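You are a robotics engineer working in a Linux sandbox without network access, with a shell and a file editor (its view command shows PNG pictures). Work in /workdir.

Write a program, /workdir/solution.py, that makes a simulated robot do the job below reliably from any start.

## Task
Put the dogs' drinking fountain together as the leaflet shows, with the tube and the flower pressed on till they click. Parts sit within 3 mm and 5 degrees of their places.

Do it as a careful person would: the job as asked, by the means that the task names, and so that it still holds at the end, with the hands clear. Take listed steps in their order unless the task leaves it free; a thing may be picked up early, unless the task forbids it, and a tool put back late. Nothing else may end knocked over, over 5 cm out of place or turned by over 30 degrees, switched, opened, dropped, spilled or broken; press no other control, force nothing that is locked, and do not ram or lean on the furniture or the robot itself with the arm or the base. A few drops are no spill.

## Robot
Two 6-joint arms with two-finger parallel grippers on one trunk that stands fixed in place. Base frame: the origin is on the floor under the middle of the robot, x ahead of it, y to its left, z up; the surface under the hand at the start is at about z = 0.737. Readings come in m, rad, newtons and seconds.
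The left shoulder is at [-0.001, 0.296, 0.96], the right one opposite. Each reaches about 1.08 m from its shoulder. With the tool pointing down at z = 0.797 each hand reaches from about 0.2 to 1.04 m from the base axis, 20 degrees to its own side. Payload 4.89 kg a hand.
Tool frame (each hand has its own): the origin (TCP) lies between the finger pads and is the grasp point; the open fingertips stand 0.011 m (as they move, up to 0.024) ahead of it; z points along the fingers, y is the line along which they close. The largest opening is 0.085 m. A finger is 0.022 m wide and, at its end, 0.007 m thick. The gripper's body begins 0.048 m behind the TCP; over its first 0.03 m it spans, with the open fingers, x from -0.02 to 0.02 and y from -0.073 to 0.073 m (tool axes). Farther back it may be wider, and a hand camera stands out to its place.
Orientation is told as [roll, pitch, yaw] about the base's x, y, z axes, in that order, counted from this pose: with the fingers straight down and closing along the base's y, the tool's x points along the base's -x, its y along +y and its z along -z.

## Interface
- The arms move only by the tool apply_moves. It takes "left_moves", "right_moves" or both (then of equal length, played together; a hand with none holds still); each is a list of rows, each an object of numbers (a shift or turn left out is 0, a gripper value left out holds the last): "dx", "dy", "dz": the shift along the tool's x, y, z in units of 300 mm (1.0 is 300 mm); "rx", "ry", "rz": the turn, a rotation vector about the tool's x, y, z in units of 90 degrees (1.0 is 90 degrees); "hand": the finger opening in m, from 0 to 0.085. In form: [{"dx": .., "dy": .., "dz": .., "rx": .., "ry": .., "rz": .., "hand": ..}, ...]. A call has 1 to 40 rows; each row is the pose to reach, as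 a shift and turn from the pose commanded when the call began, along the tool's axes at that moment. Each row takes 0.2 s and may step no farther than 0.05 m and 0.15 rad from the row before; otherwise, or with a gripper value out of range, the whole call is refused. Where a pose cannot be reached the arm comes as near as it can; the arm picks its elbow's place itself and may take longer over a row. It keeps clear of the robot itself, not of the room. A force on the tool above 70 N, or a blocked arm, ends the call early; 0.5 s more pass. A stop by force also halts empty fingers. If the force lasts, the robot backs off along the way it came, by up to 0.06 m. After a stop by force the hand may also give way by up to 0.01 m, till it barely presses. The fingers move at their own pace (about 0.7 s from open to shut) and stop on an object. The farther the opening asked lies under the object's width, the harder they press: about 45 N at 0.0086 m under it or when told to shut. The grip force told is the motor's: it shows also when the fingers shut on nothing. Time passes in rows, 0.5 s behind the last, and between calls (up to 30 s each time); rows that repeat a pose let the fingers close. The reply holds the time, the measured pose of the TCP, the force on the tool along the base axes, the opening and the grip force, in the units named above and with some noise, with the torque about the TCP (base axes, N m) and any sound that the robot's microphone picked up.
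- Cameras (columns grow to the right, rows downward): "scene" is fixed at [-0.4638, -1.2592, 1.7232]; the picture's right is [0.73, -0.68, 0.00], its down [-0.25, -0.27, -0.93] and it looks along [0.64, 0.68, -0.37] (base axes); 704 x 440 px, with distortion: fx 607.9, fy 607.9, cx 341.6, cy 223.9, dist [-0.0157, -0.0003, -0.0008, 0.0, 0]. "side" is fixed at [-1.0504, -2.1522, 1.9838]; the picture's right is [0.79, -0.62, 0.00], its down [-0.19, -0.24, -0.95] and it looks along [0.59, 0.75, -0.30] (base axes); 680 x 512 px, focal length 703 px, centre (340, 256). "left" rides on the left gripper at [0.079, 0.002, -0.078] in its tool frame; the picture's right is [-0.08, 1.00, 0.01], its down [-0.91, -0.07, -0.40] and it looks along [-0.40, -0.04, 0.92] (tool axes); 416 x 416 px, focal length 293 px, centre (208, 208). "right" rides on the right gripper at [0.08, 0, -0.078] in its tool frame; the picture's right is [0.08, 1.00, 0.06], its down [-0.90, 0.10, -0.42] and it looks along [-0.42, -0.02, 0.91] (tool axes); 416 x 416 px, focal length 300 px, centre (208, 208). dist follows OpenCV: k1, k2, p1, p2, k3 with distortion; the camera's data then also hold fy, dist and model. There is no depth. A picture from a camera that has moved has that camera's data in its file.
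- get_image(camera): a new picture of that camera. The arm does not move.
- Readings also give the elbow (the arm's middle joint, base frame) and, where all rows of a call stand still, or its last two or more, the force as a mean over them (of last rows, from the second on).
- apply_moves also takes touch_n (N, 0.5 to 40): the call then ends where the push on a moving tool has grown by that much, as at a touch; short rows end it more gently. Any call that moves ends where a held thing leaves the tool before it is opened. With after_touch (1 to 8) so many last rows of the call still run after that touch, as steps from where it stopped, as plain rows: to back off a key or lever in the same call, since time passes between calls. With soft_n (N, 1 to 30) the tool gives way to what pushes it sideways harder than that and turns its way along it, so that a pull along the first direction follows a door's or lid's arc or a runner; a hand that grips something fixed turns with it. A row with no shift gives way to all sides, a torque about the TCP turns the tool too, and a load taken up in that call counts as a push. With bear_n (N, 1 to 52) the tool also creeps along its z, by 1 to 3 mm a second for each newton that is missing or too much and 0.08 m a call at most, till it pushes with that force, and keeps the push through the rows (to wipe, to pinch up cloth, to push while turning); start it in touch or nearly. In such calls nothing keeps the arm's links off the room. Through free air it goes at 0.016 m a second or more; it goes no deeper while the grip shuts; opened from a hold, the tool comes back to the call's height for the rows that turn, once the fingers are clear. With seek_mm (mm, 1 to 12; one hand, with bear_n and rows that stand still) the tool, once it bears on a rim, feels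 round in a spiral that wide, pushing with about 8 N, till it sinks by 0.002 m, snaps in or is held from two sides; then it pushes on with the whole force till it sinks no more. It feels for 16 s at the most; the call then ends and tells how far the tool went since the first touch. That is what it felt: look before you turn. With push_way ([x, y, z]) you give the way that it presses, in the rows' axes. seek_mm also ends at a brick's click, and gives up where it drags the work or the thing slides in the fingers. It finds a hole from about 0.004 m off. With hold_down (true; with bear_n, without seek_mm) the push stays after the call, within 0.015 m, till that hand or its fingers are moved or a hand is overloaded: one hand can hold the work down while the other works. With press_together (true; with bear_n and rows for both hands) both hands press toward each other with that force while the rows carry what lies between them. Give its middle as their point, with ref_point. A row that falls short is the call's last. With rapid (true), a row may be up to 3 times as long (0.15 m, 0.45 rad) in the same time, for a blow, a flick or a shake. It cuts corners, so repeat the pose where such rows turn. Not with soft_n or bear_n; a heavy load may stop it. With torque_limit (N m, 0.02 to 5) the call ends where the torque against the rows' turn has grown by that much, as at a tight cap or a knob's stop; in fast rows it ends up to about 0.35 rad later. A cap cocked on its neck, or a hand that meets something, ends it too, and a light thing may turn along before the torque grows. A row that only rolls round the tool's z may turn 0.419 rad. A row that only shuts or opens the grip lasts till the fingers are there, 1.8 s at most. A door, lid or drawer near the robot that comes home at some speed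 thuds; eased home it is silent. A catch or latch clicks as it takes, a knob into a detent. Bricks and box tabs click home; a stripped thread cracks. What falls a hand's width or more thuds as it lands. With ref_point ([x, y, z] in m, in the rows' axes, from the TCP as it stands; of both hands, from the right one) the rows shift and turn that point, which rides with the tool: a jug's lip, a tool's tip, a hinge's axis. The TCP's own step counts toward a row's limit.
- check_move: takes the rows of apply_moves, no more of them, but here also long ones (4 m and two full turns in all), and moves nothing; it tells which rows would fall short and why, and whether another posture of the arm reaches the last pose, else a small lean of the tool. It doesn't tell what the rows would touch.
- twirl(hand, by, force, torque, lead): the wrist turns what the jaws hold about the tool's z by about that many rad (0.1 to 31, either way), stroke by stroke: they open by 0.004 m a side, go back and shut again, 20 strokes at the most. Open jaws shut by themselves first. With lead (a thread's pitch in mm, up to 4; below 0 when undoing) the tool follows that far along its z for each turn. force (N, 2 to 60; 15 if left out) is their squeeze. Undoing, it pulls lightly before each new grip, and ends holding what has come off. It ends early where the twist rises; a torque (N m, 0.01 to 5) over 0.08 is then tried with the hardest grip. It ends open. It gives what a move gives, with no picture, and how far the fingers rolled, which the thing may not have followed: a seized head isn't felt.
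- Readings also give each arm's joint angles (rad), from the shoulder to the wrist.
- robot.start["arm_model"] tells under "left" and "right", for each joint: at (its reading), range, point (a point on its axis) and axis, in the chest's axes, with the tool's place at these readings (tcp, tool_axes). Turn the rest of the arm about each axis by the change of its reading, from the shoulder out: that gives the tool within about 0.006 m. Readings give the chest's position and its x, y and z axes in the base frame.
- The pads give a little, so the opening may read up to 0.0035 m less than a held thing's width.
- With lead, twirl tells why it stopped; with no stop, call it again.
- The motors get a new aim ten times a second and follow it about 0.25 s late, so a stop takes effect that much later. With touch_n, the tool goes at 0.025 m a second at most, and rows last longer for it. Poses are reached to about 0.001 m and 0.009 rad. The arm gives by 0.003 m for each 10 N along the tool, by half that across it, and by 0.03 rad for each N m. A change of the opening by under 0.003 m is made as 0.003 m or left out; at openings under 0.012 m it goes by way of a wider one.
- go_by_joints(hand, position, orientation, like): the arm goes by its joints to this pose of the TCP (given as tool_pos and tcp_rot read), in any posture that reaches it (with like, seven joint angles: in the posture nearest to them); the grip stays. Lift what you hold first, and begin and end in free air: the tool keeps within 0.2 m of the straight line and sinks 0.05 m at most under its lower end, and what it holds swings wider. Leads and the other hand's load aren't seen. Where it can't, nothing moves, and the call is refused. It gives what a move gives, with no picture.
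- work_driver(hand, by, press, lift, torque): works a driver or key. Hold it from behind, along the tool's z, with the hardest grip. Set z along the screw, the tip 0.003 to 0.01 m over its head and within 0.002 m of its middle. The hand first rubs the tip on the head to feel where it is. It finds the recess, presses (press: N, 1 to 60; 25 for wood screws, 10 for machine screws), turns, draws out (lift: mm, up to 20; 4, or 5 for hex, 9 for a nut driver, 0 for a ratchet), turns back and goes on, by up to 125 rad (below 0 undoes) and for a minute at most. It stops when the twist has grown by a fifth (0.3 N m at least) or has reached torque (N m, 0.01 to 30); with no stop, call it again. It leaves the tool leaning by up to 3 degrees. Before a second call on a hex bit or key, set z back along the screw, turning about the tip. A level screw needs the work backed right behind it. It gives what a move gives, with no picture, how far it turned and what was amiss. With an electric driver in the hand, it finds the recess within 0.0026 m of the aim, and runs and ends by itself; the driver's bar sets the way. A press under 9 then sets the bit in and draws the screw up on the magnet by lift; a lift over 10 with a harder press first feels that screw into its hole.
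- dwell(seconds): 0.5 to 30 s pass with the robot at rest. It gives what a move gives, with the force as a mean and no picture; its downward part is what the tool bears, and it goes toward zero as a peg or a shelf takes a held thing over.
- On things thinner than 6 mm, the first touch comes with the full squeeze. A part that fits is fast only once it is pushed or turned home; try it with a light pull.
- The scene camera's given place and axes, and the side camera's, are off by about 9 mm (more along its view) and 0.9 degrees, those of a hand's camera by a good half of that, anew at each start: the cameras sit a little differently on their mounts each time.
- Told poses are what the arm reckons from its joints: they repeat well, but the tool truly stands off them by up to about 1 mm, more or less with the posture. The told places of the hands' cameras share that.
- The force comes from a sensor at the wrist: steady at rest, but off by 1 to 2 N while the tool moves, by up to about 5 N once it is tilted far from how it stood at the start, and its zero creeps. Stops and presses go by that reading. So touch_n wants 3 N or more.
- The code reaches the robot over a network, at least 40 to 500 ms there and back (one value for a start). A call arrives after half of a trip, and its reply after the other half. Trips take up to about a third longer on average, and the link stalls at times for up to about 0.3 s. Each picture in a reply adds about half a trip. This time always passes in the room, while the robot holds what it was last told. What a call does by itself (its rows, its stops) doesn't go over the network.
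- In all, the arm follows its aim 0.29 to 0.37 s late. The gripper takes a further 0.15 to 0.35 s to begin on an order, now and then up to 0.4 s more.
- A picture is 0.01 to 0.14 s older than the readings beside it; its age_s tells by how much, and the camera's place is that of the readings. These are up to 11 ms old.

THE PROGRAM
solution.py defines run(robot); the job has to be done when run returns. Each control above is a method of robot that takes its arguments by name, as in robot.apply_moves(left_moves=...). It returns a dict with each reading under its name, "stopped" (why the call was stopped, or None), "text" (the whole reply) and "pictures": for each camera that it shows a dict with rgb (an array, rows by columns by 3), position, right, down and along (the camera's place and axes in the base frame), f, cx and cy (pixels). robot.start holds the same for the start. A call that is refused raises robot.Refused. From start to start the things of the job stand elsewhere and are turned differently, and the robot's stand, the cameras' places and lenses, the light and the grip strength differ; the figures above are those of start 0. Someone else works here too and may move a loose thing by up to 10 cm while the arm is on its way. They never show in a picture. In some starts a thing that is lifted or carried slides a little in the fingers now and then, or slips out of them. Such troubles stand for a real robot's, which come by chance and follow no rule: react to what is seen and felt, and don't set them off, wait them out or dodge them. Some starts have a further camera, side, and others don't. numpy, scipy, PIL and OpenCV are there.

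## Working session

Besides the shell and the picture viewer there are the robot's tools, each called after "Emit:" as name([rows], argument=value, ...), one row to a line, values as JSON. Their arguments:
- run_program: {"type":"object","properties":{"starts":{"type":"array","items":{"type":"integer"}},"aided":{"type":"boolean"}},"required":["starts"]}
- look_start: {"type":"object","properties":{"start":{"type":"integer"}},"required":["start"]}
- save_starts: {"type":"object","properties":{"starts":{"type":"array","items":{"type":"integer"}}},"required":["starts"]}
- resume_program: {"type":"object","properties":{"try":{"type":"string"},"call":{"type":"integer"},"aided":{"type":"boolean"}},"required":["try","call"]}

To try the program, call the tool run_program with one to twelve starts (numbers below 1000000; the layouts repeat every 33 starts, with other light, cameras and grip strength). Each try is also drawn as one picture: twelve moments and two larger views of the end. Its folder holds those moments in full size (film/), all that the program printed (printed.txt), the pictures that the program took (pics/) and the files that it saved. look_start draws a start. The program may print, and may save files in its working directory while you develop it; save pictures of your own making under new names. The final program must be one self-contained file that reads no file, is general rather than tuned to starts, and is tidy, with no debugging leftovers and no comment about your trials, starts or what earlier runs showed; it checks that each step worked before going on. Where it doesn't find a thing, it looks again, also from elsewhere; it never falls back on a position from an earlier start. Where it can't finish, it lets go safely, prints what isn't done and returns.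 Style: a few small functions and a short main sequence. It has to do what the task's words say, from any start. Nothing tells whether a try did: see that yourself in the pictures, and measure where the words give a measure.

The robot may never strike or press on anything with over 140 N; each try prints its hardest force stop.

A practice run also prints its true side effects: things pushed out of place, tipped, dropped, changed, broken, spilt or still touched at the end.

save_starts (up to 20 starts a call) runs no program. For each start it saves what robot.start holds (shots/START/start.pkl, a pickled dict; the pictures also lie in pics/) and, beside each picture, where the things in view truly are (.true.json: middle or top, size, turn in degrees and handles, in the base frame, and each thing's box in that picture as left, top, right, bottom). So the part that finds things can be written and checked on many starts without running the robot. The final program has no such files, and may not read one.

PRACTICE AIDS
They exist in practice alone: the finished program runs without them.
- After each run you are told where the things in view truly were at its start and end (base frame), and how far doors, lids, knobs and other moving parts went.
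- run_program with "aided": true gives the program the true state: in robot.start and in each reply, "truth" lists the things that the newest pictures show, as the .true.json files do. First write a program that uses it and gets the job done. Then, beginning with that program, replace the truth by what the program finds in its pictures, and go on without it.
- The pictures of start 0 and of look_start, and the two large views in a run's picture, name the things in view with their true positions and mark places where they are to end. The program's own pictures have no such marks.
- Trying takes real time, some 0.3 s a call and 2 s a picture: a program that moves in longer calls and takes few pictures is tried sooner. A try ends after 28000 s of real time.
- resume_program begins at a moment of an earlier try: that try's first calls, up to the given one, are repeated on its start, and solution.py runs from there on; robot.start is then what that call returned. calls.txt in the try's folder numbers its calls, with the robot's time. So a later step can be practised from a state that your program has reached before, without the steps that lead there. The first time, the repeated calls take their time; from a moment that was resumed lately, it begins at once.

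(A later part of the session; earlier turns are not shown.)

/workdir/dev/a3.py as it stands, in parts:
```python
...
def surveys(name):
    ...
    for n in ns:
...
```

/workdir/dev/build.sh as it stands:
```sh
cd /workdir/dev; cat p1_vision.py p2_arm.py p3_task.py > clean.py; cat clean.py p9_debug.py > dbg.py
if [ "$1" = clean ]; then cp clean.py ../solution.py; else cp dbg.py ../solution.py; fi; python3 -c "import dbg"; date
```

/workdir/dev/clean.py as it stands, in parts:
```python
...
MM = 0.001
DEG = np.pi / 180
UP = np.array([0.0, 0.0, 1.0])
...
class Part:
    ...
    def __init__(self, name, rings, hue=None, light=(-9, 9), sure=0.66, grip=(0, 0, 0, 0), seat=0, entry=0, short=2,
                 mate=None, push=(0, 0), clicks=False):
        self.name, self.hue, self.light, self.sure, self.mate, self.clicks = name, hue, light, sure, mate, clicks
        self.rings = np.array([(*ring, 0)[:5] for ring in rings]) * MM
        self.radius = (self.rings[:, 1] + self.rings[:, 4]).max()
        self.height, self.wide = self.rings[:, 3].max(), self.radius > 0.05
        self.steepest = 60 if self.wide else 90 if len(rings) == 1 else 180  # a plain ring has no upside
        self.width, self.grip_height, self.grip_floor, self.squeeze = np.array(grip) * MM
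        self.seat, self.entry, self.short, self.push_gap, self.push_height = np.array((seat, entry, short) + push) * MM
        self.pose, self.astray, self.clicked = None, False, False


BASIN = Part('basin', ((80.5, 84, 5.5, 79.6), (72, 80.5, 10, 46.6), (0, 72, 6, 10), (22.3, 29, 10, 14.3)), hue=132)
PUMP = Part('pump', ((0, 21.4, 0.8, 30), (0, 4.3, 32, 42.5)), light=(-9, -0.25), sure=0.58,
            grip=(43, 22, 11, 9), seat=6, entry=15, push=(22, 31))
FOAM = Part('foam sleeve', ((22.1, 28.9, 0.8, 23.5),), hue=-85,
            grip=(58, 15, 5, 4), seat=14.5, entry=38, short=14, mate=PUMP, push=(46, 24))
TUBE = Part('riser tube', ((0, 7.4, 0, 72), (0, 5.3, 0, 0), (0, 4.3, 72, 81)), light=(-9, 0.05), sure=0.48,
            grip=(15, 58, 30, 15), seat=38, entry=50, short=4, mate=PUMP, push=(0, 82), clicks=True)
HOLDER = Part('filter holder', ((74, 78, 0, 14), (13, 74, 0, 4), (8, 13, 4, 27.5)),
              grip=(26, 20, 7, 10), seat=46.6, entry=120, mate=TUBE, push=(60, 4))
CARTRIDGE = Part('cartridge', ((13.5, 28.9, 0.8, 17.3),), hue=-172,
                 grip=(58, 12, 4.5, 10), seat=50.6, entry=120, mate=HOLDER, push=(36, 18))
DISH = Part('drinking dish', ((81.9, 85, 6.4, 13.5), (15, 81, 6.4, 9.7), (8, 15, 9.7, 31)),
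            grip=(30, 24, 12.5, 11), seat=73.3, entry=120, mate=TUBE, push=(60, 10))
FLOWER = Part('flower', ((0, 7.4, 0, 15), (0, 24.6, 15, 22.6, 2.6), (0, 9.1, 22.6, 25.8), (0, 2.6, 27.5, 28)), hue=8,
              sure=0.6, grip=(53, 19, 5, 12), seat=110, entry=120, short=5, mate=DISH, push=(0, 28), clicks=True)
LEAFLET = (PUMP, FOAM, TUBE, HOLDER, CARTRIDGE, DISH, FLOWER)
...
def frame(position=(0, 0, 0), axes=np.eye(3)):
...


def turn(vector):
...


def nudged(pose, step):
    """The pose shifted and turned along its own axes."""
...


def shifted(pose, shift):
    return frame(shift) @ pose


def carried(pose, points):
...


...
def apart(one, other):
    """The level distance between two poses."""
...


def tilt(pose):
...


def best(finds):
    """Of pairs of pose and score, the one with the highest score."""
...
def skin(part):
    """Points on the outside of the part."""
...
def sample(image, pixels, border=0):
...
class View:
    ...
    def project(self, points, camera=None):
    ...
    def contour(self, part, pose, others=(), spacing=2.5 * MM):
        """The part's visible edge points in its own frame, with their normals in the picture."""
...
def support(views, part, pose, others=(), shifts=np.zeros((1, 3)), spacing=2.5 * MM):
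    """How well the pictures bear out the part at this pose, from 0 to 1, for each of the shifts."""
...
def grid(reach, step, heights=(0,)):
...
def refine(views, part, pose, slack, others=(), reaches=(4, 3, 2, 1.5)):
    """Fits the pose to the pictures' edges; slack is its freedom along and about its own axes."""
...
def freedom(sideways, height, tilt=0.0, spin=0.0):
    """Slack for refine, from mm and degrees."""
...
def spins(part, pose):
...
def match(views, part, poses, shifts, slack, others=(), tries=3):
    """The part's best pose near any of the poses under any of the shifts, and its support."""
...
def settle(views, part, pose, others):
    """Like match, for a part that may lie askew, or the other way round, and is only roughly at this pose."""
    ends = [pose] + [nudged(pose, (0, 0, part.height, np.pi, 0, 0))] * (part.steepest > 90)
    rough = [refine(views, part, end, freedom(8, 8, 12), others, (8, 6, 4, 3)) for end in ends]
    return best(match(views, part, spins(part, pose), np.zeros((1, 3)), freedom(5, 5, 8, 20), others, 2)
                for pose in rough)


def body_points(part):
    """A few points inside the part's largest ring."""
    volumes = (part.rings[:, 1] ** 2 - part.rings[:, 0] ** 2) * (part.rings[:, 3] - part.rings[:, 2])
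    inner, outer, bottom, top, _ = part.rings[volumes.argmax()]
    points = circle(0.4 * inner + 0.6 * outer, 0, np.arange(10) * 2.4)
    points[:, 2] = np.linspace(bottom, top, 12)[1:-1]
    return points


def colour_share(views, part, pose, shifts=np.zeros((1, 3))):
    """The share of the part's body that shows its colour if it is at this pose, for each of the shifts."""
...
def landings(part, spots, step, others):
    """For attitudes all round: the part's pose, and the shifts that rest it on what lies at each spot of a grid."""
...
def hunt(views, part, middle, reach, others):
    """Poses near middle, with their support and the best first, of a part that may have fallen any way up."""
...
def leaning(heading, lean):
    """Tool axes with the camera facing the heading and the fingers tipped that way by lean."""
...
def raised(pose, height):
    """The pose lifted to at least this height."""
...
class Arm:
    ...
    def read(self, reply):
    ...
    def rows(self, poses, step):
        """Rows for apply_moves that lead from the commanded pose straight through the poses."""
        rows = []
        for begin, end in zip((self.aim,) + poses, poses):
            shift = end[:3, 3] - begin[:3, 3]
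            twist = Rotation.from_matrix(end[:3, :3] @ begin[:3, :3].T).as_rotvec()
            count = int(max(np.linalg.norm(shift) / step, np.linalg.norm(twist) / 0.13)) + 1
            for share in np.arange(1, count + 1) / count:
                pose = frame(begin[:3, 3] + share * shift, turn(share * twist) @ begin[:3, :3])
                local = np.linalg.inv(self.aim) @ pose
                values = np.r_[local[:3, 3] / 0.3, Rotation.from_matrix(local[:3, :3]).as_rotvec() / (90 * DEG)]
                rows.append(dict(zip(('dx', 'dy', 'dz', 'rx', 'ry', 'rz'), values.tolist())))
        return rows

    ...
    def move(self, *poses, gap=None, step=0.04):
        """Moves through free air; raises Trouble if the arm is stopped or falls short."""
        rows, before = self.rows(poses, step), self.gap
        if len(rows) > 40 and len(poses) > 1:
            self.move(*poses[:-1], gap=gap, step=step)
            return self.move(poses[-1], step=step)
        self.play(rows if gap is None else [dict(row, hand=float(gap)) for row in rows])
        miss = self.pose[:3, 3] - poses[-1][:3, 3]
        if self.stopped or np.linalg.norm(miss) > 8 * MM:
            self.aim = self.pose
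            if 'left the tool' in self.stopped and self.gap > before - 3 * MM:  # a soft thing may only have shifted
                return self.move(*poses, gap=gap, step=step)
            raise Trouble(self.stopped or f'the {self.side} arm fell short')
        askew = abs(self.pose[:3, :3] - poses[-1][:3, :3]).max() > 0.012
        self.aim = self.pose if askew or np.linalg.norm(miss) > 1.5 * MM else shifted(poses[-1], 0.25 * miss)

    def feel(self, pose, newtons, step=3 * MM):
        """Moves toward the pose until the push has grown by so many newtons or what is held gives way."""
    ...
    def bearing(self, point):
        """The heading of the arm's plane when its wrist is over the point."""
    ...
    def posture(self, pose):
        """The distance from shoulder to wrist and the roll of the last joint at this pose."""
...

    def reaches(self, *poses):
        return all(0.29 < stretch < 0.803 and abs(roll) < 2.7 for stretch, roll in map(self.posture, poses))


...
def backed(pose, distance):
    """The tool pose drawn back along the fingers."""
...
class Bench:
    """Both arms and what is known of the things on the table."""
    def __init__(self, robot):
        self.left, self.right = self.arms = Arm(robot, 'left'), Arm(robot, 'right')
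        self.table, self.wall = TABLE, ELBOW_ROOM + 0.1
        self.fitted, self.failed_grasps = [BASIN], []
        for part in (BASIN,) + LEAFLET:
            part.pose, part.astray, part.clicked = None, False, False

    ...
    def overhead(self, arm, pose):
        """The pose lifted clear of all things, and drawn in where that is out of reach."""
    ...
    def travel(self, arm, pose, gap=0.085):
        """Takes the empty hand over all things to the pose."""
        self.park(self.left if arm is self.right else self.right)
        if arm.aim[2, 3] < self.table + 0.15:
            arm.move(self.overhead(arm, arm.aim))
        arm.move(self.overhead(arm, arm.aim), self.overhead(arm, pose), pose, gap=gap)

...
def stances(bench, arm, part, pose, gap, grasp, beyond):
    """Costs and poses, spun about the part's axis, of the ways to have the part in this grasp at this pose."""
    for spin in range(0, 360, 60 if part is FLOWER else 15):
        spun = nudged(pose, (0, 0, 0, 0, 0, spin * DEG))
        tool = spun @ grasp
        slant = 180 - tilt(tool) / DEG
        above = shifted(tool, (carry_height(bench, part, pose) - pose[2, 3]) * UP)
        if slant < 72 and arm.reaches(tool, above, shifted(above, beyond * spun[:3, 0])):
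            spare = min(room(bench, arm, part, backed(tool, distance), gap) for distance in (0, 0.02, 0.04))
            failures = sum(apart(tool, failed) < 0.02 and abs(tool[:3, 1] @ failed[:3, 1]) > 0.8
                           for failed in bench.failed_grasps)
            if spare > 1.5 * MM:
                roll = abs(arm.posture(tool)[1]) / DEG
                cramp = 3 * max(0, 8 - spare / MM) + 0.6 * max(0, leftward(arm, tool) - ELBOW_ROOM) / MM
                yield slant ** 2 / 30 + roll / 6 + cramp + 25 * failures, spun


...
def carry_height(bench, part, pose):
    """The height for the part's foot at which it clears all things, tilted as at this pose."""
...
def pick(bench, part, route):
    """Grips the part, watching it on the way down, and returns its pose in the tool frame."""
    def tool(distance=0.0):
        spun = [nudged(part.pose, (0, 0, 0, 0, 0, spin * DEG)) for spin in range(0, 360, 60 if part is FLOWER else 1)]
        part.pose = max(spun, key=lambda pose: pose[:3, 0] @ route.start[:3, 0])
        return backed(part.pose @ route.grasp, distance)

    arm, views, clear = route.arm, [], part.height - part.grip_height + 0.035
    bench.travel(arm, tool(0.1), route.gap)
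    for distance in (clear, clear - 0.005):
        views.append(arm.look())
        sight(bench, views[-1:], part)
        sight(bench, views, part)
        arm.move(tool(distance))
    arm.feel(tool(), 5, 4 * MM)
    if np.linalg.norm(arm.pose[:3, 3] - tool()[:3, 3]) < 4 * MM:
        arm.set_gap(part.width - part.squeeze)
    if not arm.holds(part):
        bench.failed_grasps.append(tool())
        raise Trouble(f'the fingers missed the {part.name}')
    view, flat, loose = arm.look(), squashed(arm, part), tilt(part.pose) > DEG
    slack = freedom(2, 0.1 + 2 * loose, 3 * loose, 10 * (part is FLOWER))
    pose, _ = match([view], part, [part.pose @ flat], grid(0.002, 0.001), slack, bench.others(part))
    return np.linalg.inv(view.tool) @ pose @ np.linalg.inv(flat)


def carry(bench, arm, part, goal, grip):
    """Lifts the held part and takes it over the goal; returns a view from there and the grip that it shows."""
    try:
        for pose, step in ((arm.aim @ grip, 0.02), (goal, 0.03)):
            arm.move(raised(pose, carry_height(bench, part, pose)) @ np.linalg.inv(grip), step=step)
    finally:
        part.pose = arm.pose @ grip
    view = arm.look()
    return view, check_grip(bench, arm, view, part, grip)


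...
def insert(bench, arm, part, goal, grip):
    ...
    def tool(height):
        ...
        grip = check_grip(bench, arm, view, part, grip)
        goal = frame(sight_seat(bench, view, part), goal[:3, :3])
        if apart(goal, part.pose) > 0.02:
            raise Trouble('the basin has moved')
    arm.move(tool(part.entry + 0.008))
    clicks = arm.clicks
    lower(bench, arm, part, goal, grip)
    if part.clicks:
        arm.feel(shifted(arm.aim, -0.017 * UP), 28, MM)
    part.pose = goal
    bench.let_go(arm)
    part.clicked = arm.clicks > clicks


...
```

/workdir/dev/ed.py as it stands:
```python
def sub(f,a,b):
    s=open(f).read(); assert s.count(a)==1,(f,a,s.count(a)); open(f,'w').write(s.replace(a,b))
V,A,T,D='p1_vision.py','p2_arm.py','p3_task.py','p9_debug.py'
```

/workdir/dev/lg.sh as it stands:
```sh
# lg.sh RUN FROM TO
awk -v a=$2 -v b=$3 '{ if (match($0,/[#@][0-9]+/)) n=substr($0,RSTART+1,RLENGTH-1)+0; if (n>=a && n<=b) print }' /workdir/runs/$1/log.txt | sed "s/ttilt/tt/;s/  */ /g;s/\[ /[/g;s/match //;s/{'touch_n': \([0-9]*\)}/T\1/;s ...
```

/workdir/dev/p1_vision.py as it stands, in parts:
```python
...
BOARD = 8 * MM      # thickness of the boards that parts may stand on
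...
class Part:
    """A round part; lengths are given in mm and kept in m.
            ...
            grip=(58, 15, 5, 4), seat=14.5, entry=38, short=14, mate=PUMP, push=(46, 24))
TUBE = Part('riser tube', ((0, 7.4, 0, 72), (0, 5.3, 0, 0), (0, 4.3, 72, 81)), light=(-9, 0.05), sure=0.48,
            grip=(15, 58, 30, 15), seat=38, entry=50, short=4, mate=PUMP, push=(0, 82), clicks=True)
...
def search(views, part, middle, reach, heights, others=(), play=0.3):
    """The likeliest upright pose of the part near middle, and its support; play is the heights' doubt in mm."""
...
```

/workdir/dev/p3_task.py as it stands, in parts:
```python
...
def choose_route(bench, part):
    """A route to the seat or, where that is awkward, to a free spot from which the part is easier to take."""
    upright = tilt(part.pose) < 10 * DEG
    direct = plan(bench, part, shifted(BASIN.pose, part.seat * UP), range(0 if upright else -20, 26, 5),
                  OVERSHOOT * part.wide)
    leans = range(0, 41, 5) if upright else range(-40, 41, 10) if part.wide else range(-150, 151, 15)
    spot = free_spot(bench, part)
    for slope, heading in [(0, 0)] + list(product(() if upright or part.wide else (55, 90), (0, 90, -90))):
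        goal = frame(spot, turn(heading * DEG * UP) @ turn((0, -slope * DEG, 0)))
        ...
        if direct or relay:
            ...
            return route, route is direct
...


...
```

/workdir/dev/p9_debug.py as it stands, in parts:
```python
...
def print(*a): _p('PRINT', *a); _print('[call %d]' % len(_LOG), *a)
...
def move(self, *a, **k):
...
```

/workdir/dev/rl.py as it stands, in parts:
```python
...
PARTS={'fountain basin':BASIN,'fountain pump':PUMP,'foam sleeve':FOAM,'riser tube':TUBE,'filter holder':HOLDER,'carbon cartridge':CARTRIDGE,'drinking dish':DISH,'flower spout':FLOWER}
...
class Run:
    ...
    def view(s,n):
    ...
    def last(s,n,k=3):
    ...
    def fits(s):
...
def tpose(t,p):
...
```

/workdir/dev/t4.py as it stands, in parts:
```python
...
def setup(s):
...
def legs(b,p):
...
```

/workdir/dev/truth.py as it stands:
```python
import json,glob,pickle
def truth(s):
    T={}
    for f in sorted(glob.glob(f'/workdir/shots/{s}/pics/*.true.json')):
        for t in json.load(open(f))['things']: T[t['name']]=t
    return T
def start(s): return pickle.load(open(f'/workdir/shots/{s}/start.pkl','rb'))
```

View /workdir/dev/m.png

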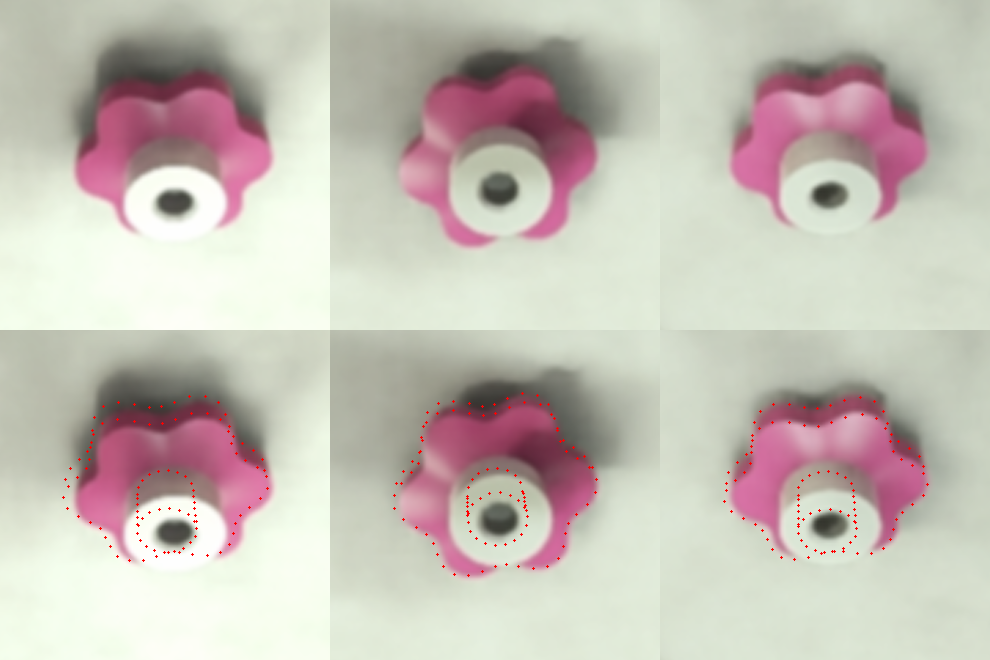

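```bash
cd /workdir/dev; cat > a1.py <<'E'
from rl import *
r=Run('019_start20'); vs=r.last(20)+r.last(12); t=vs[0].truth[FLOWER]
P0=frame(np.array(t['centre'])+.014*UP,turn((np.pi,0,0)))
ups=[]
for name in ('013_start2','013_start9','013_start17'):
    q=Run(name); ns=sorted({n for n,w,p,sc,pose in q.fits() if p is FLOWER and w=='sight'}); v=[q.view(n) for n in ns]
    ups.append((v,match(v,FLOWER,spins(FLOWER,tpose(v[0].truth[FLOWER],FLOWER)),grid(.002,.001),freedom(2,.5,0,20))[0]))
def mk(x):
    FLOWER.rings=np.array([(x[0],x[1],x[2],x[3],0),(0,x[4],x[3],x[5],x[6]),(0,9.1,x[5],25.8,0),(0,2.6,27.5,28,0)])*MM
x=np.array([4.4,12.5,.3,15,24.6,22.6,2.6]); mk(x)
P=match(vs,FLOWER,spins(FLOWER,P0),grid(.001,.001),freedom(1,.5,0,20))[0]
def f(x):
    mk(x); return [support(v,FLOWER,refine(v,FLOWER,p,freedom(1,.5,0,5),(),(2,1.5)),spacing=1.2*MM)[0] for v,p in [(vs,P)]+ups]
w=np.array([1.5,1,1,1]); print(np.array(f(x)))
for st in (1,.5,.25):
  for it in range(2):
    for i in range(len(x)):
        x=max([x+d*st*np.eye(len(x))[i] for d in (0,-1,1)],key=lambda y:w@f(y))
  print(x,np.array(f(x)))
E
python3 a1.py
```

```text
[0.63 0.83 0.8  0.83]
[ 5.4 12.5  0.3 16.  24.6 22.6  2.6] [0.63 0.83 0.8  0.83]
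[ 5.4 12.5  0.3 15.5 24.6 22.6  2.6] [0.63 0.83 0.8  0.83]
[ 5.4 12.5  0.3 15.5 24.6 22.6  2.6] [0.63 0.83 0.8  0.83]
```

```bash
cd /workdir/dev; python3 - <<'E'
from ed import *
sub(V,"((0, 7.4, 0, 15), (0, 24.6","((5, 12.5, 0, 15), (0, 24.6")
sub(V,"""    volumes = (part.rings[:, 1] ** 2 - part.rings[:, 0] ** 2) * (part.rings[:, 3] - part.rings[:, 2])
    inner, outer, bottom, top, _ = part.rings[volumes.argmax()]
""","""    inner, outer, bottom, top, _ = part.body
""")
sub(V,'''"""A few points inside the part's largest ring."""''','''"""A few points inside the part's body."""''')
sub(V,"""        self.radius = (self""","""        self.body = max(self.rings, key=lambda ring: (ring[1] ** 2 - ring[0] ** 2) * (ring[3] - ring[2]))
        self.radius = (self""")
sub(V,"(0, 0, part.height, np.pi, 0, 0)","(0, 0, part.body[2:4].sum(), np.pi, 0, 0)")
E
sh build.sh; cat > a1.py <<'E'
from rl import *
import time
r=Run('018_start27'); T={PARTS[t['name']]:t for t in Run('014_start27').start['truth'] if t['name'] in PARTS}
for p in (BASIN,HOLDER,FLOWER,CARTRIDGE): p.pose=tpose(T[p],p)
oth=[BASIN,HOLDER,FLOWER,CARTRIDGE]; z=BASIN.pose[2,3]
def show(F,k=3): print([(round(float(s),2),(carried(p,.041*UP)*1000-(879,-375,771)).round().tolist(),round(tilt(p)/DEG)) for p,s in F[:k]])
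for n in (60,120):
    t=time.time(); F=hunt(r.last(n),TUBE,np.array([.88,-.375,z]),.03,oth); show(F); P=F[0][0]; vs=r.last(n)
    print(match(vs,TUBE,[nudged(P,(0,0,.072,np.pi,0,0))],np.zeros((1,3)),freedom(5,5,8),oth)[1],time.time()-t)
for n in (10,70):
    vs=r.last(n); print('true',support(vs,TUBE,P,oth),settle(vs,TUBE,P,oth)[1],colour_share(vs,TUBE,P))
    t=time.time(); show(hunt(vs,TUBE,np.array([.89,-.4,z]),.18,oth),5); print(time.time()-t)
E
python3 a1.py
```

```text
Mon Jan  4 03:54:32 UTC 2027
[(0.33, [1.0, -13.0, -3.0], 110), (0.28, [13.0, -21.0, -1.0], 121), (0.28, [9.0, -13.0, 5.0], 120)]
0.3096205694879355 8.842832088470459
[(0.29, [-7.0, -1.0, 12.0], 56), (0.28, [-17.0, -6.0, 23.0], 60), (0.27, [1.0, -3.0, 2.0], 74)]
0.26469143079049257 8.588902950286865
true [0.22] 0.29206121225668247 [0.32]
[(0.37, [40.0, -95.0, 0.0], 104), (0.36, [72.0, -88.0, 2.0], 62), (0.35, [76.0, -76.0, 2.0], 128), (0.34, [44.0, -87.0, 3.0], 104), (0.33, [71.0, -123.0, -0.0], 81)]
27.885422945022583
true [0.22] 0.30968903092741684 [0.33]
[(0.42, [41.0, -86.0, 5.0], 107), (0.41, [54.0, -75.0, -1.0], 106), (0.39, [38.0, -93.0, 2.0], 104), (0.36, [51.0, -92.0, 8.0], 86), (0.36, [77.0, -3.0, 4.0], 68)]
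27.07620596885681
```

```bash
cd /workdir/dev; sed -i 's/light=(-9, 0.05), sure=0.48/light=(-1.3, 0.35), sure=0.48/' p1_vision.py; sh build.sh; sed -i "s/^r=Run('018_start27');/r=Run('018_start27'); r.corr=Run('014_start27').corr;/" a1.py; cat > a4.py <<'E'
from a3 import *
for name in sys.argv[1:]:
    tr,fa,cs=[],[],[]
    for vs,mid,b,T in surveys(name):
        BASIN.pose=frame(b); P=tpose(T[TUBE],TUBE)
        c=colour_share(vs,TUBE,P)[0]
        if c>.3: cs.append(c); tr.append(match(vs,TUBE,[P],grid(.003,.0015),freedom(3,.3))[1])
        block=Part('x',((0,30,-10,100),)); block.pose=P
        fa.append(search(vs,TUBE,mid,.24,(0,BOARD),[BASIN,block])[1])
    print(name,np.round(tr,2),np.round(cs,2),'%.2f'%max(fa),end='; ')
E
(python3 a1.py > o1.txt & python3 a4.py 013_start{2,3,4,7,9,14,31} 014_start2{1,4,5,7} > o2.txt; wait); cat o1.txt o2.txt
```

```text
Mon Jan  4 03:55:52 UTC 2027
[(0.65, [-1.0, 1.0, -1.0], 81), (0.65, [-1.0, 1.0, -1.0], 81), (0.41, [1.0, -4.0, -3.0], 87)]
0.6419522099490903 10.771767377853394
[(0.63, [-1.0, 0.0, -1.0], 81), (0.41, [5.0, -13.0, -3.0], 96), (0.37, [-3.0, -1.0, -1.0], 78)]
0.6233204490696947 10.827373266220093
true [0.37] 0.4551517083839698 [0.87]
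[(0.41, [77.0, -85.0, 2.0], 129), (0.41, [86.0, -109.0, -10.0], 80), (0.4, [80.0, -114.0, -5.0], 78), (0.39, [75.0, -119.0, -1.0], 79), (0.38, [68.0, -108.0, 6.0], 81)]
47.6100389957428
true [0.39] 0.474003868282021 [0.95]
[(0.39, [81.0, -102.0, -7.0], 73), (0.37, [105.0, -85.0, -10.0], 76), (0.37, [59.0, -80.0, 15.0], 64), (0.37, [39.0, -88.0, 6.0], 105), (0.37, [76.0, -107.0, -3.0], 67)]
47.64387130737305
013_start2 [0.54] [0.93] 0.30; 013_start3 [0.51] [0.93] 0.23; 013_start4 [0.53] [0.89] 0.26; 013_start7 [0.53] [0.93] 0.26; 013_start9 [0.55] [0.92] 0.20; 013_start14 [0.52] [0.93] 0.24; 013_start31 [0.48 0.45 0.34] [0.93 0.93 0.47] 0.24; 014_start21 [0.47] [0.9] 0.23; 014_start24 [0.43 0.42 0.43] [0.93 0.87 0.93] 0.32; 014_start25 [0.48 0.38 0.53] [0.92 0.77 0.93] 0.24; 014_start27 [0.48] [0.93] 0.29; 
```

```bash
cd /workdir/dev; cat > a5.py <<'E'
from rl import *
import time
SETS={'014_start27':(112,150,158,204),'014_start20':(96,110,134),'014_start25':(124,147)}
def data(name,n):
    r=Run(name); T={PARTS[t['name']]:t for t in r.start['truth'] if t['name'] in PARTS}
    oth=[BASIN,HOLDER,DISH,FLOWER,CARTRIDGE]
    for p in oth: p.pose=tpose(T[p],p)
    vs=r.last(n); c=vs[1].camera; z=BASIN.pose[2,3]; mid=c[:3,3]+c[:3,2]*(z-c[2,3])/c[2,2]
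    return vs,mid,oth,np.array([v.truth[TUBE]['centre'] for v in vs if TUBE in v.truth][0])
if __name__=='__main__':
 for name in sys.argv[1:]:
  for n in SETS[name]:
    vs,middle,oth,tc=data(name,n); part=TUBE; step=.0038
    spots=middle+grid(.18,step); K=6; scores=np.zeros((K,len(spots)))
    E=[[v.edges,cv2.GaussianBlur(v.edges,(0,0),1.2)] for v in vs]
    for pose,shifts in landings(part,spots,step,oth):
        likely=np.flatnonzero(colour_share(vs,part,pose,shifts)>.4); tot=np.zeros((K,2,len(likely)))
        for v,e in zip(vs,E):
            pts,nm=v.contour(part,shifted(pose,middle),(),7*MM); px=v.project(carried(pose,pts)+shifts[likely][:,None])
            wanted=np.c_[nm[:,0]**2-nm[:,1]**2,2*nm[:,0]*nm[:,1]]; free=sample(v.free,px)
            for a in (0,1):
                fit=(sample(e[a],px)*wanted).sum(-1)*free
                for b,bal in enumerate((0,.7,1.2)):
                    w=1-bal*wanted@wanted.mean(0); w/=w.mean(); tot[a*3+b]+=[fit@w,free@w]
        scores[:,likely]=np.maximum(scores[:,likely],tot[:,0]/(tot[:,1]+7))
    out=[]
    for s in scores:
        s=s.copy(); k=0
        while k<300:
            top=s.argmax(); k+=1
            if np.linalg.norm((spots[top]-tc)[:2])<.008: break
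            s[np.linalg.norm(spots-spots[top],axis=1)<2.3*step]=0
        out.append(k)
    print(name,n,out,flush=True)
E
(python3 a5.py 014_start27 > o1.txt & python3 a5.py 014_start20 014_start25 > o2.txt; wait); cat o1.txt o2.txt
```

```text
014_start27 112 [10, 25, 77, 28, 42, 80]
014_start27 150 [300, 300, 300, 300, 300, 300]
014_start27 158 [2, 5, 37, 15, 86, 32]
014_start27 204 [5, 26, 112, 10, 135, 68]
014_start20 96 [1, 1, 1, 1, 1, 5]
014_start20 110 [4, 1, 8, 3, 1, 13]
014_start20 134 [2, 2, 3, 2, 2, 2]
014_start25 124 [1, 1, 1, 1, 1, 1]
014_start25 147 [2, 2, 2, 1, 1, 2]
```

```bash
cd /workdir/dev; python3 - <<'E'
from ed import *
s=open(V).read()
i=s.index("    rough = [refine"); j=s.index("def body_points")
s=s[:i]+'''    shifts = grid(0.002, 0.002, (-0.002, 0, 0.002))
    pose, _ = best(match(views, part, spins(part, end), shifts, freedom(5, 5, 8, 20), others, 1) for end in ends)
    return match(views, part, spins(part, pose), shifts, freedom(5, 5, 8, 20), others, 2)


'''+s[j:]
open(V,'w').write(s)
E
sh build.sh; cat > a6.py <<'E'
from a5 import *
for name in sys.argv[1:]:
  for n in SETS[name]:
    vs,middle,oth,tc=data(name,n); t=time.time(); F=hunt(vs,TUBE,middle,.18,oth)
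    ok=[np.linalg.norm(carried(p,.041*UP)-tc)<.012 for p,s in F]
    k=ok.index(True) if any(ok) else -1
    print(name,n,'dist %.2f'%np.linalg.norm(tc-middle),'rank',k,'%.2f tilt %.0f'%(F[k][1],tilt(F[k][0])/DEG),'false %.2f'%F[ok.index(False)][1],'%.0fs'%(time.time()-t),flush=True)
E
(python3 a6.py 014_start27 > o1.txt & python3 a6.py 014_start20 014_start25 > o2.txt; wait); cat o1.txt o2.txt
```

```text
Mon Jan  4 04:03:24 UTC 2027
014_start27 112 dist 0.03 rank 3 0.39 tilt 107 false 0.40 48s
014_start27 150 dist 0.21 rank -1 0.00 tilt 90 false 0.55 53s
014_start27 158 dist 0.04 rank 0 0.41 tilt 105 false 0.41 47s
014_start27 204 dist 0.05 rank 0 0.49 tilt 80 false 0.44 51s
014_start20 96 dist 0.06 rank 0 0.53 tilt 89 false 0.47 55s
014_start20 110 dist 0.04 rank 1 0.48 tilt 88 false 0.51 55s
014_start20 134 dist 0.04 rank 0 0.57 tilt 89 false 0.47 54s
014_start25 124 dist 0.06 rank 0 0.64 tilt 0 false 0.42 57s
014_start25 147 dist 0.03 rank 0 0.56 tilt 90 false 0.42 55s
```

```bash
cd /workdir; grep -h "out of reach" runs/01[4-9]*/log.txt | sed 's/  */ /g;s/F \[.*approached as far as the arm can//' | cut -c1-230; cd dev; sed -i 's/else (55, 90), (0, 90, -90)/else (55, 80, 90), (0, 90, -90)/' p3_task.py; sh build.sh; cat > a7.py <<'E'
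from t4 import *
g=np.random.default_rng(0)
for s in (20,0,19):
  for p,tl in ((FLOWER,180),(FLOWER,50),(TUBE,90),(PUMP,90),(PUMP,150),(CARTRIDGE,90)):
    out=[]
    for k in range(4):
        b=setup(s); b.fitted+=LEAFLET[:LEAFLET.index(p)]
        for q in b.fitted: q.pose=shifted(frame(BASIN.pose[:3,3]),q.seat*UP)
        at=p.pose[:3,3]+.15*(BASIN.pose[:3,3]-p.pose[:3,3])*(p is not TUBE)+(p is TUBE)*np.array([0,-.04,0])
        ax=turn(g.uniform(0,6.28)*UP)@turn((0,tl*DEG,0))@turn(30*DEG*UP); P=frame(at-ax[:,2]*p.height/2,ax); p.pose=shifted(P,(at[2]-carried(P,skin(p))[:,2].min())*UP)
        out.append(legs(b,p))
    print(s,p.name,tl,' |'.join(out),flush=True)
E
time python3 a7.py
```

```text
#413 983s l move<travel [615.5 -29.3 949. ] [ 8.7 -28.5 148.8] : row 16 (row 16: joint 6 at its end (1 is at the shoulder); short by 0.012 m and 0.105 rad)
#584 1659s l move<travel [615.5 -28.9 950.2] [ 5.3 -27.7 147.5] : row 16 (row 16: joint 6 at its end (1 is at the shoulder); short by 0.018 m and 0.14 rad)
#639 1880s l move<travel [616.4 -28.4 948.8] [ 4.8 -28.3 147.4] : row 16 (row 16: joint 6 at its end (1 is at the shoulder); short by 0.019 m and 0.14 rad)
#36 70s r move<travel [ 277.5 -375.4 986.8] [ 0. -15.1 -9.7] : row 6 (row 6: the arm would meet the robot's body; short by 0.01 m and 0.052 rad)
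#90 175s r move<travel [484.5 234.5 952.7] [ 1.1 -8.5 31.3] : row 22 (row 22: the arm would meet the other arm; short by 0.022 m and 0.035 rad)
#251 976s r move<travel [ 740.1 -237.3 863.4] [-28.4 62.8 28.9] : row 15 (row 15: joint 3 at its end (1 is at the shoulder); short by 0.022 m and 0.0 rad)
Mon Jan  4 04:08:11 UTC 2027
20 flower 180  l-150g8>80 l25 | l-150g8>80 l25 | l-150g8>80 l25 | l-150g8>80 l25
20 flower 50  r25g8 | r25g8 | r25g8 | r25g8
20 riser tube 90  r-45g12>0 l0 | r75g8>55 l-20 | r60g8>0 l0 | r90g12>55 l25
20 pump 90  l45>0 l0 | l60>55 l-20 | l45>0 l0 | l45>0 l0
20 pump 150  l-120g8>55 l-20 | l-105>55 l-20 | l-105>55 l-20 | l-105>55 l-20
20 cartridge 90  r45>0 l0 | r45>0 l0 | r-45>0 l0 | l25
0 flower 180  r-150g8>80 r25 | r-150g8>80 r25 | r-150g8>80 r25 | r-150g8>80 r25
0 flower 50  r25g8 | r25g8 | r25g8 | r25g8
0 riser tube 90  r60g8>0 r0 | r25g12 | r-45g12>0 r0 | r-60g12>0 r0
0 pump 90  r-45>0 r0 | r45>0 r0 | r-75>55 r-20 | r45>0 r0
0 pump 150  r-105>55 r-20 | r-105>55 r-20 | r-105>55 r-20 | r-105>55 r-20
0 cartridge 90  r-45>0 r0 | r45>0 r0 | r25 | r25
19 flower 180  l-135g12>80 l25 | l-135g12>80 l25 | l-135g12>80 l25 | l-135g12>80 l25
19 flower 50  r30>0 l0 | l25 | l-20 | l25
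19 riser tube 90  r-60g12>0 l0 | r60g8>0 l0 | r60g8>0 l0 | r105g12>55 l25
19 pump 90  l-45>0 l0 | l45>0 l0 | l45>0 l0 | l-45>0 l0
19 pump 150  l-105g12>55 l-20 | l-105>55 l-20 | l-105g12>55 l-20 | l-120g8>55 l-20
19 cartridge 90  l-45>0 l0 | l45>0 l0 | l25 | r45>0 l0
real	2m15.437s
user	2m14.402s
sys	0m0.150s
```

```bash
cd /workdir/dev; cat > a1.py <<'E'
from rl import *
import types
for name,ns in (('014_start20',(413,584,113,137,211)),('014_start27',(251,139,185)),('014_start25',(130,153,169,173)),('014_start21',(36,34))):
    r=Run(name); b=Bench(types.SimpleNamespace(start=r.start))
    for n in ns:
        nm,k,rep=r.log[n-1]
        if nm!='apply_moves': continue
        a=b.left if 'left_moves' in k else b.right; a.read(rep); print(name,n,a.side,np.array(rep[a.side+'_joint angles']),np.array(a.posture(a.pose)))
print(r.start['arm_model']['left']['range'],r.start['arm_model']['right']['range'])
E
python3 a1.py
```

```text
014_start20 413 left [0.45 0.91 0.   0.7  1.1  1.46 3.06] [ 0.77 -3.06]
014_start20 584 left [0.47 0.9  0.   0.71 1.12 1.52 3.06] [ 0.77 -3.06]
014_start20 113 right [0.11 1.1  0.   0.62 1.75 1.46 1.89] [0.78 1.89]
014_start20 137 left [0.33 0.84 0.   1.11 1.53 1.44 0.28] [ 0.69 -0.28]
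014_start20 211 left [0.48 0.6  0.   1.93 3.03 1.7  0.23] [ 0.47 -0.22]
014_start27 251 right [ 0.29  1.45  0.    0.03  0.46  2.25 -0.13] [ 0.82 -0.13]
014_start27 139 right [0.06 0.72 0.   1.27 1.74 1.78 2.39] [0.66 2.39]
014_start27 185 right [-0.43  0.6   0.    1.48  1.96  1.51 -2.38] [ 0.61 -2.38]
014_start25 130 right [0.16 0.93 0.   1.57 3.27 1.68 0.12] [0.58 0.11]
014_start25 153 right [0.34 1.03 0.   0.94 1.3  1.37 0.25] [0.73 0.25]
014_start25 169 right [0.37 0.84 0.   1.29 1.7  1.42 0.33] [0.65 0.33]
014_start25 173 right [ 0.39  0.56  0.    2.23  3.85  1.46 -0.07] [ 0.36 -0.07]
014_start21 36 right [-0.61 -1.15  0.    2.56  1.64  1.46 -0.43] [ 0.24 -0.42]
014_start21 34 right [ 0.26 -0.57  0.    2.43  2.    1.79  0.98] [0.29 0.98]
[[-2.96706, 2.96706], [-1.65806, 1.95477], [0.0, 0.0], [0.03491, 2.86234], [-1.15192, 4.76475], [-2.96706, 2.96706], [-3.05433, 3.05433]] [[-2.96706, 2.96706], [-1.65806, 1.95477], [0.0, 0.0], [0.03491, 2.86234], [-1.15192, 4.76475], [-2.96706, 2.96706], [-3.05433, 3.05433]]
```

```bash
cd /workdir/dev; python3 - <<'E'
from ed import *
sub(A,"""    def reaches(self""",'''    def way_to(self, end):
        """The poses that lead to the end pose without rolling the wrist through its stop."""
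        middle = (self.aim[:3, 3] + end[:3, 3]) / 2
        if abs(self.posture(self.aim)[1] - self.posture(end)[1]) < 2.9:
            return [end]
        return [frame(middle, leaning(self.bearing(middle), 0)), end]

    def reaches(self''')
sub(T,"self.overhead(arm, arm.aim), self.overhead(arm, pose), pose, gap=gap)","self.overhead(arm, arm.aim), *arm.way_to(self.overhead(arm, pose)), pose, gap=gap)")
sub(T,"arm.move(raised(pose, carry_height(bench, part, pose)) @ np.linalg.inv(grip), step=step)","arm.move(*arm.way_to(raised(pose, carry_height(bench, part, pose)) @ np.linalg.inv(grip)), step=step)")
sub(T,"arm.reaches(tool, above,","arm.reaches(tool, backed(tool, 0.1), above,")
sub(T,"self.fitted, self.failed_grasps = [BASIN], []","self.fitted, self.tried = [BASIN], []")
sub(T,"""            failures = sum(apart(tool, failed) < 0.02 and abs(tool[:3, 1] @ failed[:3, 1]) > 0.8
                           for failed in bench.failed_grasps)
""","""            repeats = sum(1 + (abs(tool[:3, 1] @ old[:3, 1]) > 0.8)
                          for who, what, old in bench.tried if (who, what) == (arm, part) and apart(tool, old) < 0.02)
""")
sub(T,"25 * failures","13 * repeats")
sub(T,"        bench.failed_grasps.append(tool())\n","")
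sub(T,"    bench.travel(arm, tool(0.1), route.gap)\n","    bench.tried.append((arm, part, tool()))\n    bench.travel(arm, tool(0.1), route.gap)\n")
E
sh build.sh; cat > fin.py <<'E'
"""final true offsets from the basin, in mm, for aided runs"""
from rl import *
import collections,os
D=collections.defaultdict(list)
for pat in sys.argv[1:]:
  for d in sorted(glob.glob('/workdir/runs/%s*'%pat)):
    if 'complete' not in open(d+'/printed.txt').read(): continue
    r=Run(os.path.basename(d)); T={}
    for _,_,rep in r.log:
        for t in rep.get('truth') or []:
            if t['name'] in PARTS: T[PARTS[t['name']]]=np.array(t['centre'])
    for p in LEAFLET: D[p].append((T[p]-T[BASIN])*1000)
for p,v in D.items(): v=np.array(v); print(p.name,v.mean(0),v.std(0),np.sort(np.hypot(v[:,0],v[:,1]))[-3:])
E
python3 fin.py 013 014; cd ..; sh dev/lg.sh 013_start9 98 142 | grep -E "refine|check_grip carry|<insert|pick c|pick f|seated c|seated f" | grep -v let_go | cut -c1-125
```

```text
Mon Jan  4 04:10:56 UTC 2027
pump [  0.23   0.   -12.  ] [0.7  0.68 0.  ] [1.41 1.41 1.41]
foam sleeve [  0.31   0.08 -13.  ] [0.61 0.47 0.  ] [1.   1.41 1.41]
riser tube [ 0.23  0.   39.15] [0.7  0.68 0.36] [1.41 1.41 1.41]
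filter holder [ 0.69  0.15 21.  ] [0.72 0.86 0.  ] [2.   2.24 2.24]
cartridge [ 1.    0.15 20.  ] [0.78 0.86 0.  ] [2.   2.24 3.  ]
drinking dish [ 0.54 -0.   49.  ] [0.63 0.68 0.  ] [1.41 1.41 2.  ]
flower [ 0.31  0.   84.54] [0.61 0.68 0.5 ] [1.41 1.41 1.41]
 @99 refine sight_seat riser tube [794.5 -28.3 775.7] tilt 0.0 err [-0.5 0.7 -0.3] tt 0
 @107 pick filter holder 0.75 [832.7 -262.2 745.7] tilt 0.0 err [-0.3 0.8 -0.3] tt 0
 @110 check_grip carry SAME col 0.82 [824.3 -20.5 872.5] tilt 0.3 err [0.2 0.6 -0.5] tt 0
#111 r move<insert [795.1 -28.6 895.6] [-0.3 -0.3 14.6] F [0.5 0.3 -0.6] gap 25.9 44N 
#112 r feel<lower<insert [795.6 -29. 815.5] [-0.2 -0.3 14.5] F [0.2 -0.5 0.8] gap 25.9 43N T4 TOUCH
 @116 seated filter holder 0.58 [795.7 -28.4 784.4] tilt 0.1 err [-0.4 0.6 -0.6] tt 0
 @116 seated filter holder 0.58 [790.6 -29.9 796.9] tilt 0.4 err [-5.4 -0.8 11.9] tt 0
 @124 pick cartridge 0.59 [607.2 -220.5 737.7] tilt 0.0 err [0.2 0.5 -0.3] tt 0
 @127 check_grip carry SAME col 0.87 [794.5 -28.5 873. ] tilt 0.2 err [-0.6 0.5 -0. ] tt 0
 @127 refine sight_seat filter holder [795.1 -28.6 784.3] tilt 0.0 err [-0.9 0.4 -0.7] tt 0
#128 r move<insert [795.8 -29.4 889.5] [-0.3 -0.2 14.9] F [0.7 0.4 -0.2] gap 58.1 39N 
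#129 r feel<lower<insert [796.4 -29.3 812.6] [-0.3 -0.3 14.8] F [0.5 -0.2 0.8] gap 58.1 39N T4 TOUCH
 @133 seated cartridge 0.67 [796.5 -29.2 788.4] tilt 0.1 err [-0.5 -0.2 -0.6] tt 0
 @133 seated cartridge 0.72 [795.7 -29.3 791.7] tilt 0.0 err [-1.3 -0.3 2.7] tt 0
 @136 refine sight_seat riser tube [795.1 -28.9 775.7] tilt 0.0 err [0.1 0.1 -0.3] tt 0
```

```bash
cd /workdir/dev; python3 - <<'E'
from ed import *
sub(T,"""        arm.feel(shifted(arm.aim, -0.017 * UP), 28, MM)
""","""        arm.feel(shifted(arm.aim, -0.017 * UP), 28, MM)
    elif part is not FOAM:  # centre it in its play, so that the offsets do not add up from part to part
        arm.move(shifted(arm.aim, (BASIN.pose - arm.pose @ grip)[:3, 3].clip(-2 * MM, 2 * MM) * (1, 1, 0)))
""")
sub(A,"""        askew = abs(self.pose[:3, :3] - poses[-1][:3, :3]).max() > 0.012
        self.aim = self.pose if askew or np.linalg.norm(miss) > 1.5 * MM else shifted(poses[-1], 0.25 * miss)
""","""        close = np.linalg.norm(miss[:3]) < 1.5 * MM and np.linalg.norm(miss[3:]) < 0.8 * DEG
        self.aim = nudged(poses[-1], 0.25 * miss) if close else self.pose
""")
sub(A,"""        miss = self.pose[:3, 3] - poses[-1][:3, 3]
        if self.stopped or np.linalg.norm(miss) > 8 * MM:""","""        miss = between(poses[-1], self.pose)
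        if self.stopped or np.linalg.norm(miss[:3]) > 8 * MM:""")
sub(A,"""                local = np.linalg.inv(self.aim) @ pose
                values = np.r_[local[:3, 3] / 0.3, Rotation.from_matrix(local[:3, :3]).as_rotvec() / (90 * DEG)]
""","""                values = between(self.aim, pose) / np.repeat((0.3, 90 * DEG), 3)
""")
sub(A,"""            shift = end[:3, 3] - begin[:3, 3]
            twist = Rotation.from_matrix(end[:3, :3] @ begin[:3, :3].T).as_rotvec()
            count = int(max(np.linalg.norm(shift) / step, np.linalg.norm(twist) / 0.13)) + 1
            for share in np.arange(1, count + 1) / count:
                pose = frame(begin[:3, 3] + share * shift, turn(share * twist) @ begin[:3, :3])
                values = between(self.aim, pose) / np.repeat((0.3, 90 * DEG), 3)
""","""            way = between(begin, end)
            count = int(max(np.linalg.norm(way[:3]) / step, np.linalg.norm(way[3:]) / 0.13)) + 1
            for share in np.arange(1, count + 1) / count:
                values = between(self.aim, nudged(begin, share * way)) / np.repeat((0.3, 90 * DEG), 3)
""")
sub(V,"def shifted(",'''def between(pose, other):
    """The step that nudges the pose into the other."""
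    local = np.linalg.inv(pose) @ other
    return np.r_[local[:3, 3], Rotation.from_matrix(local[:3, :3]).as_rotvec()]


def shifted(''')
E
sed -i 's/^_CHANCE = .*/_CHANCE = 0.3/' p9_debug.py; sh build.sh
```

```text
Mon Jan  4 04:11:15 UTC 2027
```

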